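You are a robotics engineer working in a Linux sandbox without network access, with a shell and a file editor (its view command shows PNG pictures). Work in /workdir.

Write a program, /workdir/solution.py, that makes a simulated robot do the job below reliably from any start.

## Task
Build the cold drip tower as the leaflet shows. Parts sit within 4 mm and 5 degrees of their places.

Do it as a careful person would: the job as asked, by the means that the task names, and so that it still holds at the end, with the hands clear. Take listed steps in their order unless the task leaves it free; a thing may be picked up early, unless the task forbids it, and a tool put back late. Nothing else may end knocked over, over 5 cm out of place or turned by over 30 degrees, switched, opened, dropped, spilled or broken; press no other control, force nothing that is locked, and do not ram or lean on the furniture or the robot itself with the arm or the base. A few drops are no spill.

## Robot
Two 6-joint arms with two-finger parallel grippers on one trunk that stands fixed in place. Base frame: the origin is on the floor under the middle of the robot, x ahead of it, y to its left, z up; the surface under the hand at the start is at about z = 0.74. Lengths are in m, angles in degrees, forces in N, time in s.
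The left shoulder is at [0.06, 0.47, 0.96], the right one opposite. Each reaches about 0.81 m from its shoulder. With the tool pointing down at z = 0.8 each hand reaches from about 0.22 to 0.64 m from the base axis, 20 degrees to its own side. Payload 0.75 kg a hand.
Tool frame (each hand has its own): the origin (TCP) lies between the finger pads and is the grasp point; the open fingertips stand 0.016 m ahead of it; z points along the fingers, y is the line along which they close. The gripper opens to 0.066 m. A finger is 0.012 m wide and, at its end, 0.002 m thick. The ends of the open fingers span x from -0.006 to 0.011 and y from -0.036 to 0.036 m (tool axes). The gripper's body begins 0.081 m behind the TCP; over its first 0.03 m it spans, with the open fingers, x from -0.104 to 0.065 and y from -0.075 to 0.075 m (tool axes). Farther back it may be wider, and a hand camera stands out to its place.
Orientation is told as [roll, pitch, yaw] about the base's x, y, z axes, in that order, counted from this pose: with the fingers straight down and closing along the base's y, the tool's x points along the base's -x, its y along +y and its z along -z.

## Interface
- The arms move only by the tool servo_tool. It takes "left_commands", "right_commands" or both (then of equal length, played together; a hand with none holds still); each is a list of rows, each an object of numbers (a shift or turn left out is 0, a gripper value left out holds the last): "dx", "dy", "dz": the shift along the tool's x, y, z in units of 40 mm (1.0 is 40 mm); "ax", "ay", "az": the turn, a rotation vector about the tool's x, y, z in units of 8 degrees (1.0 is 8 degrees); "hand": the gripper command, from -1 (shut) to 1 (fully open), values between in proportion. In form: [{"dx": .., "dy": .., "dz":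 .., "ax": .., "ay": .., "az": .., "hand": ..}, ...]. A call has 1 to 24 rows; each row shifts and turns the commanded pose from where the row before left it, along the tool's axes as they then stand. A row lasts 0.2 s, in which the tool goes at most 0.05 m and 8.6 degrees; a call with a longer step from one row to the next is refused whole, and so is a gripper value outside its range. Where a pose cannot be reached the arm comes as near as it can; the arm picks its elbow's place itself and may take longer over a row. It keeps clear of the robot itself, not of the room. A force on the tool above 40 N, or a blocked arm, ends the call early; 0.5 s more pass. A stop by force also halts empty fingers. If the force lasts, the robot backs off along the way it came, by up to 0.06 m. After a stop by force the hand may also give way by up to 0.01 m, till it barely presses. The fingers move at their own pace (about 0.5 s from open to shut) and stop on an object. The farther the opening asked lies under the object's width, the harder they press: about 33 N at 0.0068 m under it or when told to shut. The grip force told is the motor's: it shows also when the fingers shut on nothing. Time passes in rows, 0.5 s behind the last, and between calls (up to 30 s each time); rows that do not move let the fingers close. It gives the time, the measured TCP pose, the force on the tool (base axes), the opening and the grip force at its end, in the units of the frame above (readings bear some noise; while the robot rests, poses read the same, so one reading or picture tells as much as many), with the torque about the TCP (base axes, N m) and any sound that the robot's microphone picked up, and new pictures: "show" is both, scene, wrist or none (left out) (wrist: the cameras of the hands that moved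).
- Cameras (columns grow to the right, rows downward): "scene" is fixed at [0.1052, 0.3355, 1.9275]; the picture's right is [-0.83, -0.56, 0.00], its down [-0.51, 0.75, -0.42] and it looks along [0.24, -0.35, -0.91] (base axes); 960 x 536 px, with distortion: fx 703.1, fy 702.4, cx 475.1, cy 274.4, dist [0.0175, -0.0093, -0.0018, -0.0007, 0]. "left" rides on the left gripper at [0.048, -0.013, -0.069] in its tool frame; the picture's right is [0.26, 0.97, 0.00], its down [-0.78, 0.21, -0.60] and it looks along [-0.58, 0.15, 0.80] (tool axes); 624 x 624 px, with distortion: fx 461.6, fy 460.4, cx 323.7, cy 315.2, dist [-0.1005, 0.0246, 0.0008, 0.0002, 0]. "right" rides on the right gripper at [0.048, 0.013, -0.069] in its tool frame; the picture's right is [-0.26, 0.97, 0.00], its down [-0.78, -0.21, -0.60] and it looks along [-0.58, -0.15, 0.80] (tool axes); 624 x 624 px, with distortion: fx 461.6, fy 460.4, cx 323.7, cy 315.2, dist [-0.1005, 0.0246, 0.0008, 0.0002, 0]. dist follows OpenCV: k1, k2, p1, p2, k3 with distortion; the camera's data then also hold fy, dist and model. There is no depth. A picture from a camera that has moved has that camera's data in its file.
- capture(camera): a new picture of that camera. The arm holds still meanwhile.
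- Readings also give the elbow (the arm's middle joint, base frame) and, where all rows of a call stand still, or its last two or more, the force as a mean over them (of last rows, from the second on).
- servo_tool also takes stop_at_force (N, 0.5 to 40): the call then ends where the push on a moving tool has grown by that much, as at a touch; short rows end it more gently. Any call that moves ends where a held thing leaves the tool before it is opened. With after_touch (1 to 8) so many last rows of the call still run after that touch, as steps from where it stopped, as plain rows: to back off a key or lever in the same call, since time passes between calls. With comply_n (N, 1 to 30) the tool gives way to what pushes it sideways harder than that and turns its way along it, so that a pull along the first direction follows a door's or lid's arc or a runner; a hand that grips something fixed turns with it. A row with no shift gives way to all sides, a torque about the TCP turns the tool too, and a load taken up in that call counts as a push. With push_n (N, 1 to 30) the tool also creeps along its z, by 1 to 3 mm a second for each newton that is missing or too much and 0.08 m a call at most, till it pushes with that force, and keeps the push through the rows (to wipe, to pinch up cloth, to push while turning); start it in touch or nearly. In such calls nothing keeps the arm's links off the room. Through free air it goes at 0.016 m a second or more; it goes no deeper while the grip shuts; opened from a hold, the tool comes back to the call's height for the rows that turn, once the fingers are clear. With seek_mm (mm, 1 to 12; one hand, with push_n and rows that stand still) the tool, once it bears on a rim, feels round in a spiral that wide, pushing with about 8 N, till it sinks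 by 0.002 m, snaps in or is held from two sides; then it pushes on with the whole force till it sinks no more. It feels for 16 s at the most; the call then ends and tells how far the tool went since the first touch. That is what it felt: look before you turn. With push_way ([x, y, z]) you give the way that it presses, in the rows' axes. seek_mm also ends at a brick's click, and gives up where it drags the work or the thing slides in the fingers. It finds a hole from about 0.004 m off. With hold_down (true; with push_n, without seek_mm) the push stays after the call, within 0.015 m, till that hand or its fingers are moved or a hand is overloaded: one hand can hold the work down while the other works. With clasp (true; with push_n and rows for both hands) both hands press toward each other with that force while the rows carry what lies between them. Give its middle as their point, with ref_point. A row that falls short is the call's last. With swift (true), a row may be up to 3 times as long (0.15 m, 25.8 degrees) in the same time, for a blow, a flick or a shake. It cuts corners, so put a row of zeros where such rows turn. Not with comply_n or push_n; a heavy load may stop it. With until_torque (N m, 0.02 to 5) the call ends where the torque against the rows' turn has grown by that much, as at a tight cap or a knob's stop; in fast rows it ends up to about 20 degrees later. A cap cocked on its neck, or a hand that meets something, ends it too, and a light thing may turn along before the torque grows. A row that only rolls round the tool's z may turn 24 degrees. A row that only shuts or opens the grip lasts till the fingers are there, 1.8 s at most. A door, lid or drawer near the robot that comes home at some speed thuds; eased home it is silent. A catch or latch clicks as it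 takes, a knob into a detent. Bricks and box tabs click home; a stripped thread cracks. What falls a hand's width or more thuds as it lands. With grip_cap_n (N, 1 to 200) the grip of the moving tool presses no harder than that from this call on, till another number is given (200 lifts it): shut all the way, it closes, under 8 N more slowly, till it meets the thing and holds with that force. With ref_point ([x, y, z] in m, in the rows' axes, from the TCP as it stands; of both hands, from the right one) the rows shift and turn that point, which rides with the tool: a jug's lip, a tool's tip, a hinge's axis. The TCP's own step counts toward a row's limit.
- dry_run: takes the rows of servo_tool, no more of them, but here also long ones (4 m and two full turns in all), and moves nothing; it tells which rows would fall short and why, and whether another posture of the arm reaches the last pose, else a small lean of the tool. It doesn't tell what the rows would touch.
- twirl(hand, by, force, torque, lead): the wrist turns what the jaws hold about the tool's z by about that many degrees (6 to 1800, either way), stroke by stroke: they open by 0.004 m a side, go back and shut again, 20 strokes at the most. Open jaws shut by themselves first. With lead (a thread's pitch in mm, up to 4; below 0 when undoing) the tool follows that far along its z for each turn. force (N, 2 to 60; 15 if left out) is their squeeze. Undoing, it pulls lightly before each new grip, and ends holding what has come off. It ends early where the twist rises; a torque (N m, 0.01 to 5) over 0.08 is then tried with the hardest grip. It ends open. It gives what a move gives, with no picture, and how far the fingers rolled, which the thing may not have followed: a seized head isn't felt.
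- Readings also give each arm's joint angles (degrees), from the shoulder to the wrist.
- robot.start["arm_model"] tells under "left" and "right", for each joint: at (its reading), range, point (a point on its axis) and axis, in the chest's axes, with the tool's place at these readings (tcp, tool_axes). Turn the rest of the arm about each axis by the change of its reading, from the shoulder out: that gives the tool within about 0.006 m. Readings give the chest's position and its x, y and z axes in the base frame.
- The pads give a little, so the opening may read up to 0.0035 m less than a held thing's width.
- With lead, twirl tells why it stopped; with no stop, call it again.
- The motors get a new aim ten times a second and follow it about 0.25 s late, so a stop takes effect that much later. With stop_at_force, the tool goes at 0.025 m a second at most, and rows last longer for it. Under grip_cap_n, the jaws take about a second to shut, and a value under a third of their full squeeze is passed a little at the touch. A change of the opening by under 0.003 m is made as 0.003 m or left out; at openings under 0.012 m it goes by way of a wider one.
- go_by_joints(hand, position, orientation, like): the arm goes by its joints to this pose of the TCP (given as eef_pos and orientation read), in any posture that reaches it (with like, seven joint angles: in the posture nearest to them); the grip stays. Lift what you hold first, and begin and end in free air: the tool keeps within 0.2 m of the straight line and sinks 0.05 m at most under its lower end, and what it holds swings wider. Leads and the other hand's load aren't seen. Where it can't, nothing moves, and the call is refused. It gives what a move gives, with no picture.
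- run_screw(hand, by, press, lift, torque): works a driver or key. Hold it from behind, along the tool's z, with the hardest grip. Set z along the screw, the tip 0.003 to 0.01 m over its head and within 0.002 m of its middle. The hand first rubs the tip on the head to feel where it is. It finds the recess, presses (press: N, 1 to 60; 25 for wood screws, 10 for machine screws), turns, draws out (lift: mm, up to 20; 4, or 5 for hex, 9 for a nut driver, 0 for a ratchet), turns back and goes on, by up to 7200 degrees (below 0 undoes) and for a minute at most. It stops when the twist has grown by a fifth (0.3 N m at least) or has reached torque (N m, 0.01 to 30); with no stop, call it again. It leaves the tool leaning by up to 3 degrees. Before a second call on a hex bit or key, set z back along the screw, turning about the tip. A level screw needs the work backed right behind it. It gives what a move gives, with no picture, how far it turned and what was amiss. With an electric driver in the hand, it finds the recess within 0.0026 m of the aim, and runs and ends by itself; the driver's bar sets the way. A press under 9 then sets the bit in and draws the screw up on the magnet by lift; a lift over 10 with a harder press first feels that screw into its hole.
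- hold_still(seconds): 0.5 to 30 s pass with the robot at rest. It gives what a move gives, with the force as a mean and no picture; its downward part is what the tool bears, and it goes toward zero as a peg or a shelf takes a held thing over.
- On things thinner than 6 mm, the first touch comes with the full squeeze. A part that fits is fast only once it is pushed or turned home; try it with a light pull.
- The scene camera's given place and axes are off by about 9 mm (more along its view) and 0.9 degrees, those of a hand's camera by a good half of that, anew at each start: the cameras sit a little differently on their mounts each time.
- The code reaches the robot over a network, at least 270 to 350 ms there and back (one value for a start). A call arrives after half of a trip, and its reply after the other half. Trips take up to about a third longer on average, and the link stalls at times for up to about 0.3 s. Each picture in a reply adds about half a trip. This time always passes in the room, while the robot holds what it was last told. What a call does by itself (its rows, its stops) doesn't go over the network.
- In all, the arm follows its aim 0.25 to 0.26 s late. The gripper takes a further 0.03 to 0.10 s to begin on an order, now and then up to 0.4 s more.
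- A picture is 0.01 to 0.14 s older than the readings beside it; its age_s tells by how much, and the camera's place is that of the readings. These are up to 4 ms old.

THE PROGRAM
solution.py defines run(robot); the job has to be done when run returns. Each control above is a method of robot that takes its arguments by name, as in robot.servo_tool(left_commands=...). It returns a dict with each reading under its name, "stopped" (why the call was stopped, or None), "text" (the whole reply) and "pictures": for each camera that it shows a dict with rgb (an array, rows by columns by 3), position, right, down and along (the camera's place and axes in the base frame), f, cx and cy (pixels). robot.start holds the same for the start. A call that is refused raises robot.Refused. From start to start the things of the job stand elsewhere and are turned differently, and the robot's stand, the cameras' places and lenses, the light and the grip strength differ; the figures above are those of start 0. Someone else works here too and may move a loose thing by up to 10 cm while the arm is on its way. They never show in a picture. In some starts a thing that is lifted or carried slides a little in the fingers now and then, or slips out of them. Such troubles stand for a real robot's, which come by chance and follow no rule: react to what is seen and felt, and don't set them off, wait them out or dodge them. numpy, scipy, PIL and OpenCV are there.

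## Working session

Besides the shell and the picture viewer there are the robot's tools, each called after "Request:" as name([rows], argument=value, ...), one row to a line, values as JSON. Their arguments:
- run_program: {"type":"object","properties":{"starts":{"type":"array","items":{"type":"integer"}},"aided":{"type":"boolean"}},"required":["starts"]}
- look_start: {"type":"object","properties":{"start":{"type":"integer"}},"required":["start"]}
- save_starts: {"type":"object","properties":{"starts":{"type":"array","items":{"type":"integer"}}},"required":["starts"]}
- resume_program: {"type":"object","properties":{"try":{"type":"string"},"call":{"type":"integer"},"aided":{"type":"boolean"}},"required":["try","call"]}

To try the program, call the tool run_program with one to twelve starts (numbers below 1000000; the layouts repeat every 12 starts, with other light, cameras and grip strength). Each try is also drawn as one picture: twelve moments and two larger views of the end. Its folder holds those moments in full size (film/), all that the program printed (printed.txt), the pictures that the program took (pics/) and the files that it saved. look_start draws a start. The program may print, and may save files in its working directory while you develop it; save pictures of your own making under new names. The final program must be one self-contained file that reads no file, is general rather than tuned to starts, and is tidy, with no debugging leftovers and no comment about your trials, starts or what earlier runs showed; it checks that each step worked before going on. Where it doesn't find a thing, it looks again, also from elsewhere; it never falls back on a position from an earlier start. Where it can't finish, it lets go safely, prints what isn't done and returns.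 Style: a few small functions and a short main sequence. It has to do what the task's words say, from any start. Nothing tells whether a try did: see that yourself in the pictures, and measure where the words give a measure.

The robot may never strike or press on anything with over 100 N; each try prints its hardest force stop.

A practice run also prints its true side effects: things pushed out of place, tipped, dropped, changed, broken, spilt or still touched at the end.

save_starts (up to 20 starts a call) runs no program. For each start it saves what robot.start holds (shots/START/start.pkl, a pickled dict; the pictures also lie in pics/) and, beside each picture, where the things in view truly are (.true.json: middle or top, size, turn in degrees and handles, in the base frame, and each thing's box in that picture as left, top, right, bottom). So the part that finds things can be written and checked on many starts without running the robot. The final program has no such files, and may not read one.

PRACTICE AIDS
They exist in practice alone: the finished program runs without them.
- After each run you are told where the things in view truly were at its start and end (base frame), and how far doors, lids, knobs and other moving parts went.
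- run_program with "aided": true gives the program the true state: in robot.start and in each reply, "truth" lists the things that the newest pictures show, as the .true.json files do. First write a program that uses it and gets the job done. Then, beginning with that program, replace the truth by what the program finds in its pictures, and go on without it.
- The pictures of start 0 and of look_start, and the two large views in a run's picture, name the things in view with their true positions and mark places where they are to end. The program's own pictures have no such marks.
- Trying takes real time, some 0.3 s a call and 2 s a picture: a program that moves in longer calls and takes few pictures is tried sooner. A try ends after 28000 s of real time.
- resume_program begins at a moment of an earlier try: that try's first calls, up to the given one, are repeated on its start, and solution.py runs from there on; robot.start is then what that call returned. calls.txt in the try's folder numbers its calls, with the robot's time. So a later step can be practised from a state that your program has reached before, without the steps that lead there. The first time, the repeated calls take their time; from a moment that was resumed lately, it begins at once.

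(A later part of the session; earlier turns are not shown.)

View /tmp/s92_end.png

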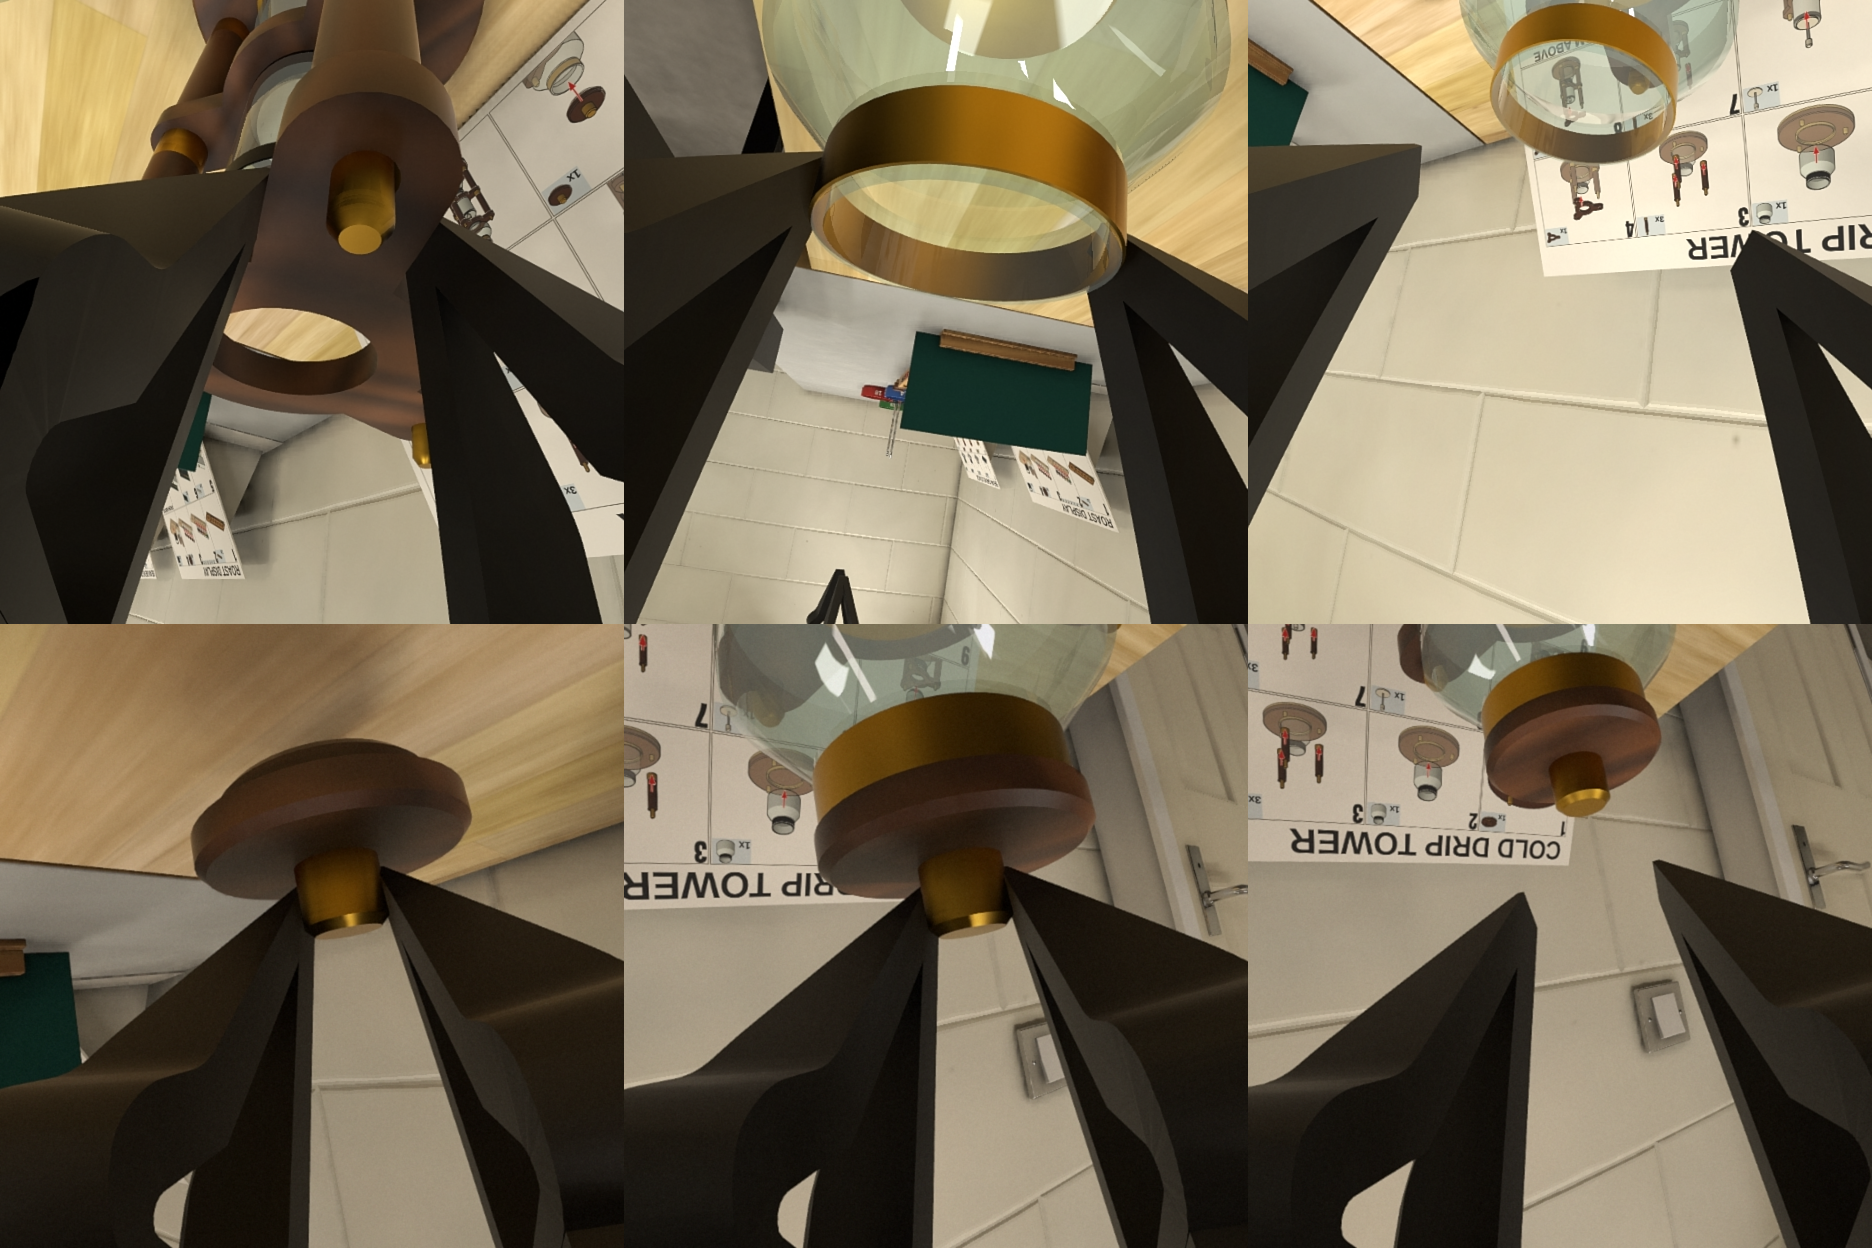

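View /tmp/s92_film.png

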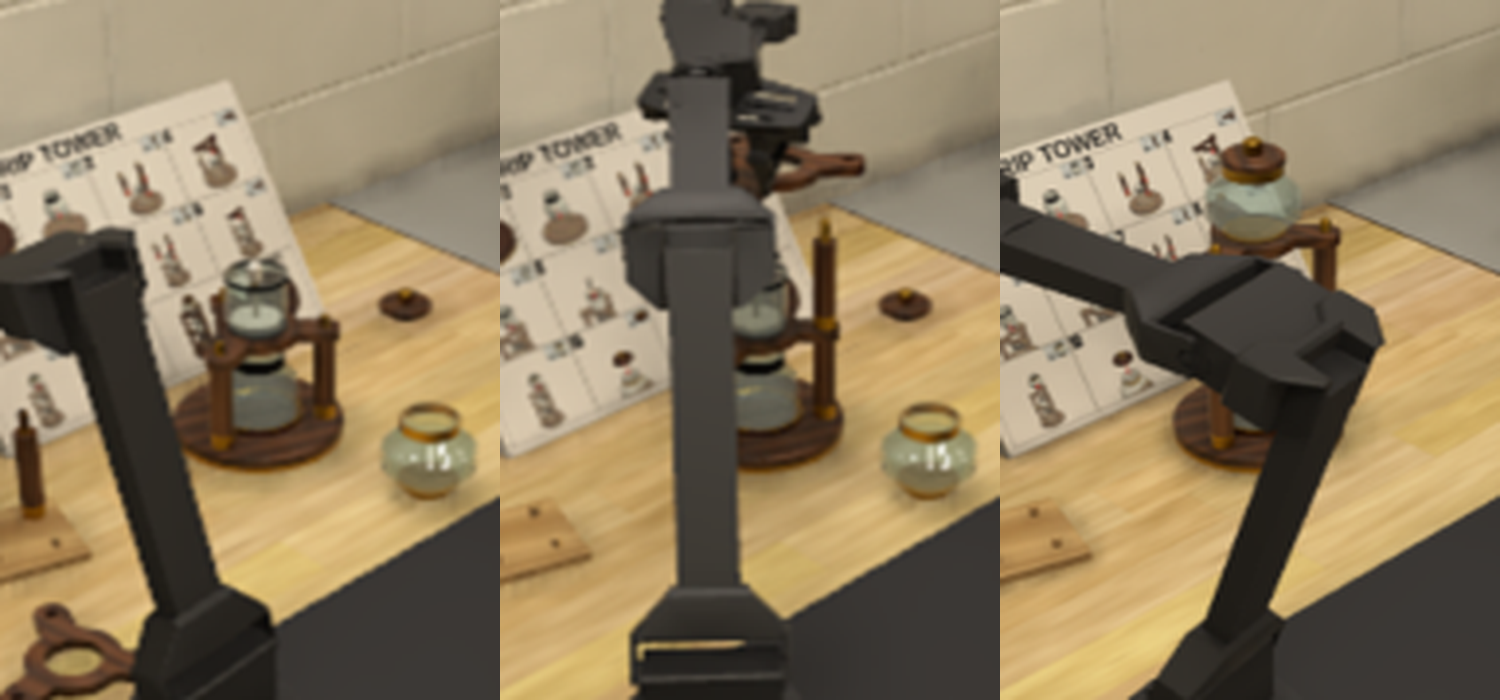

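View /tmp/s95_mid.png

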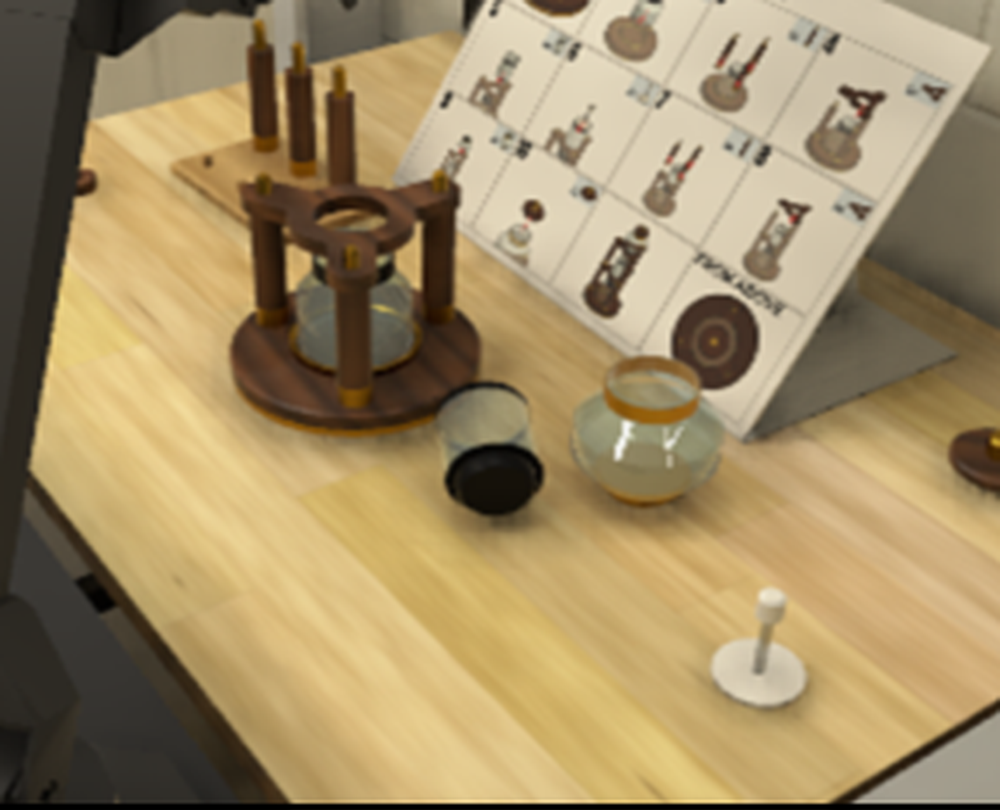

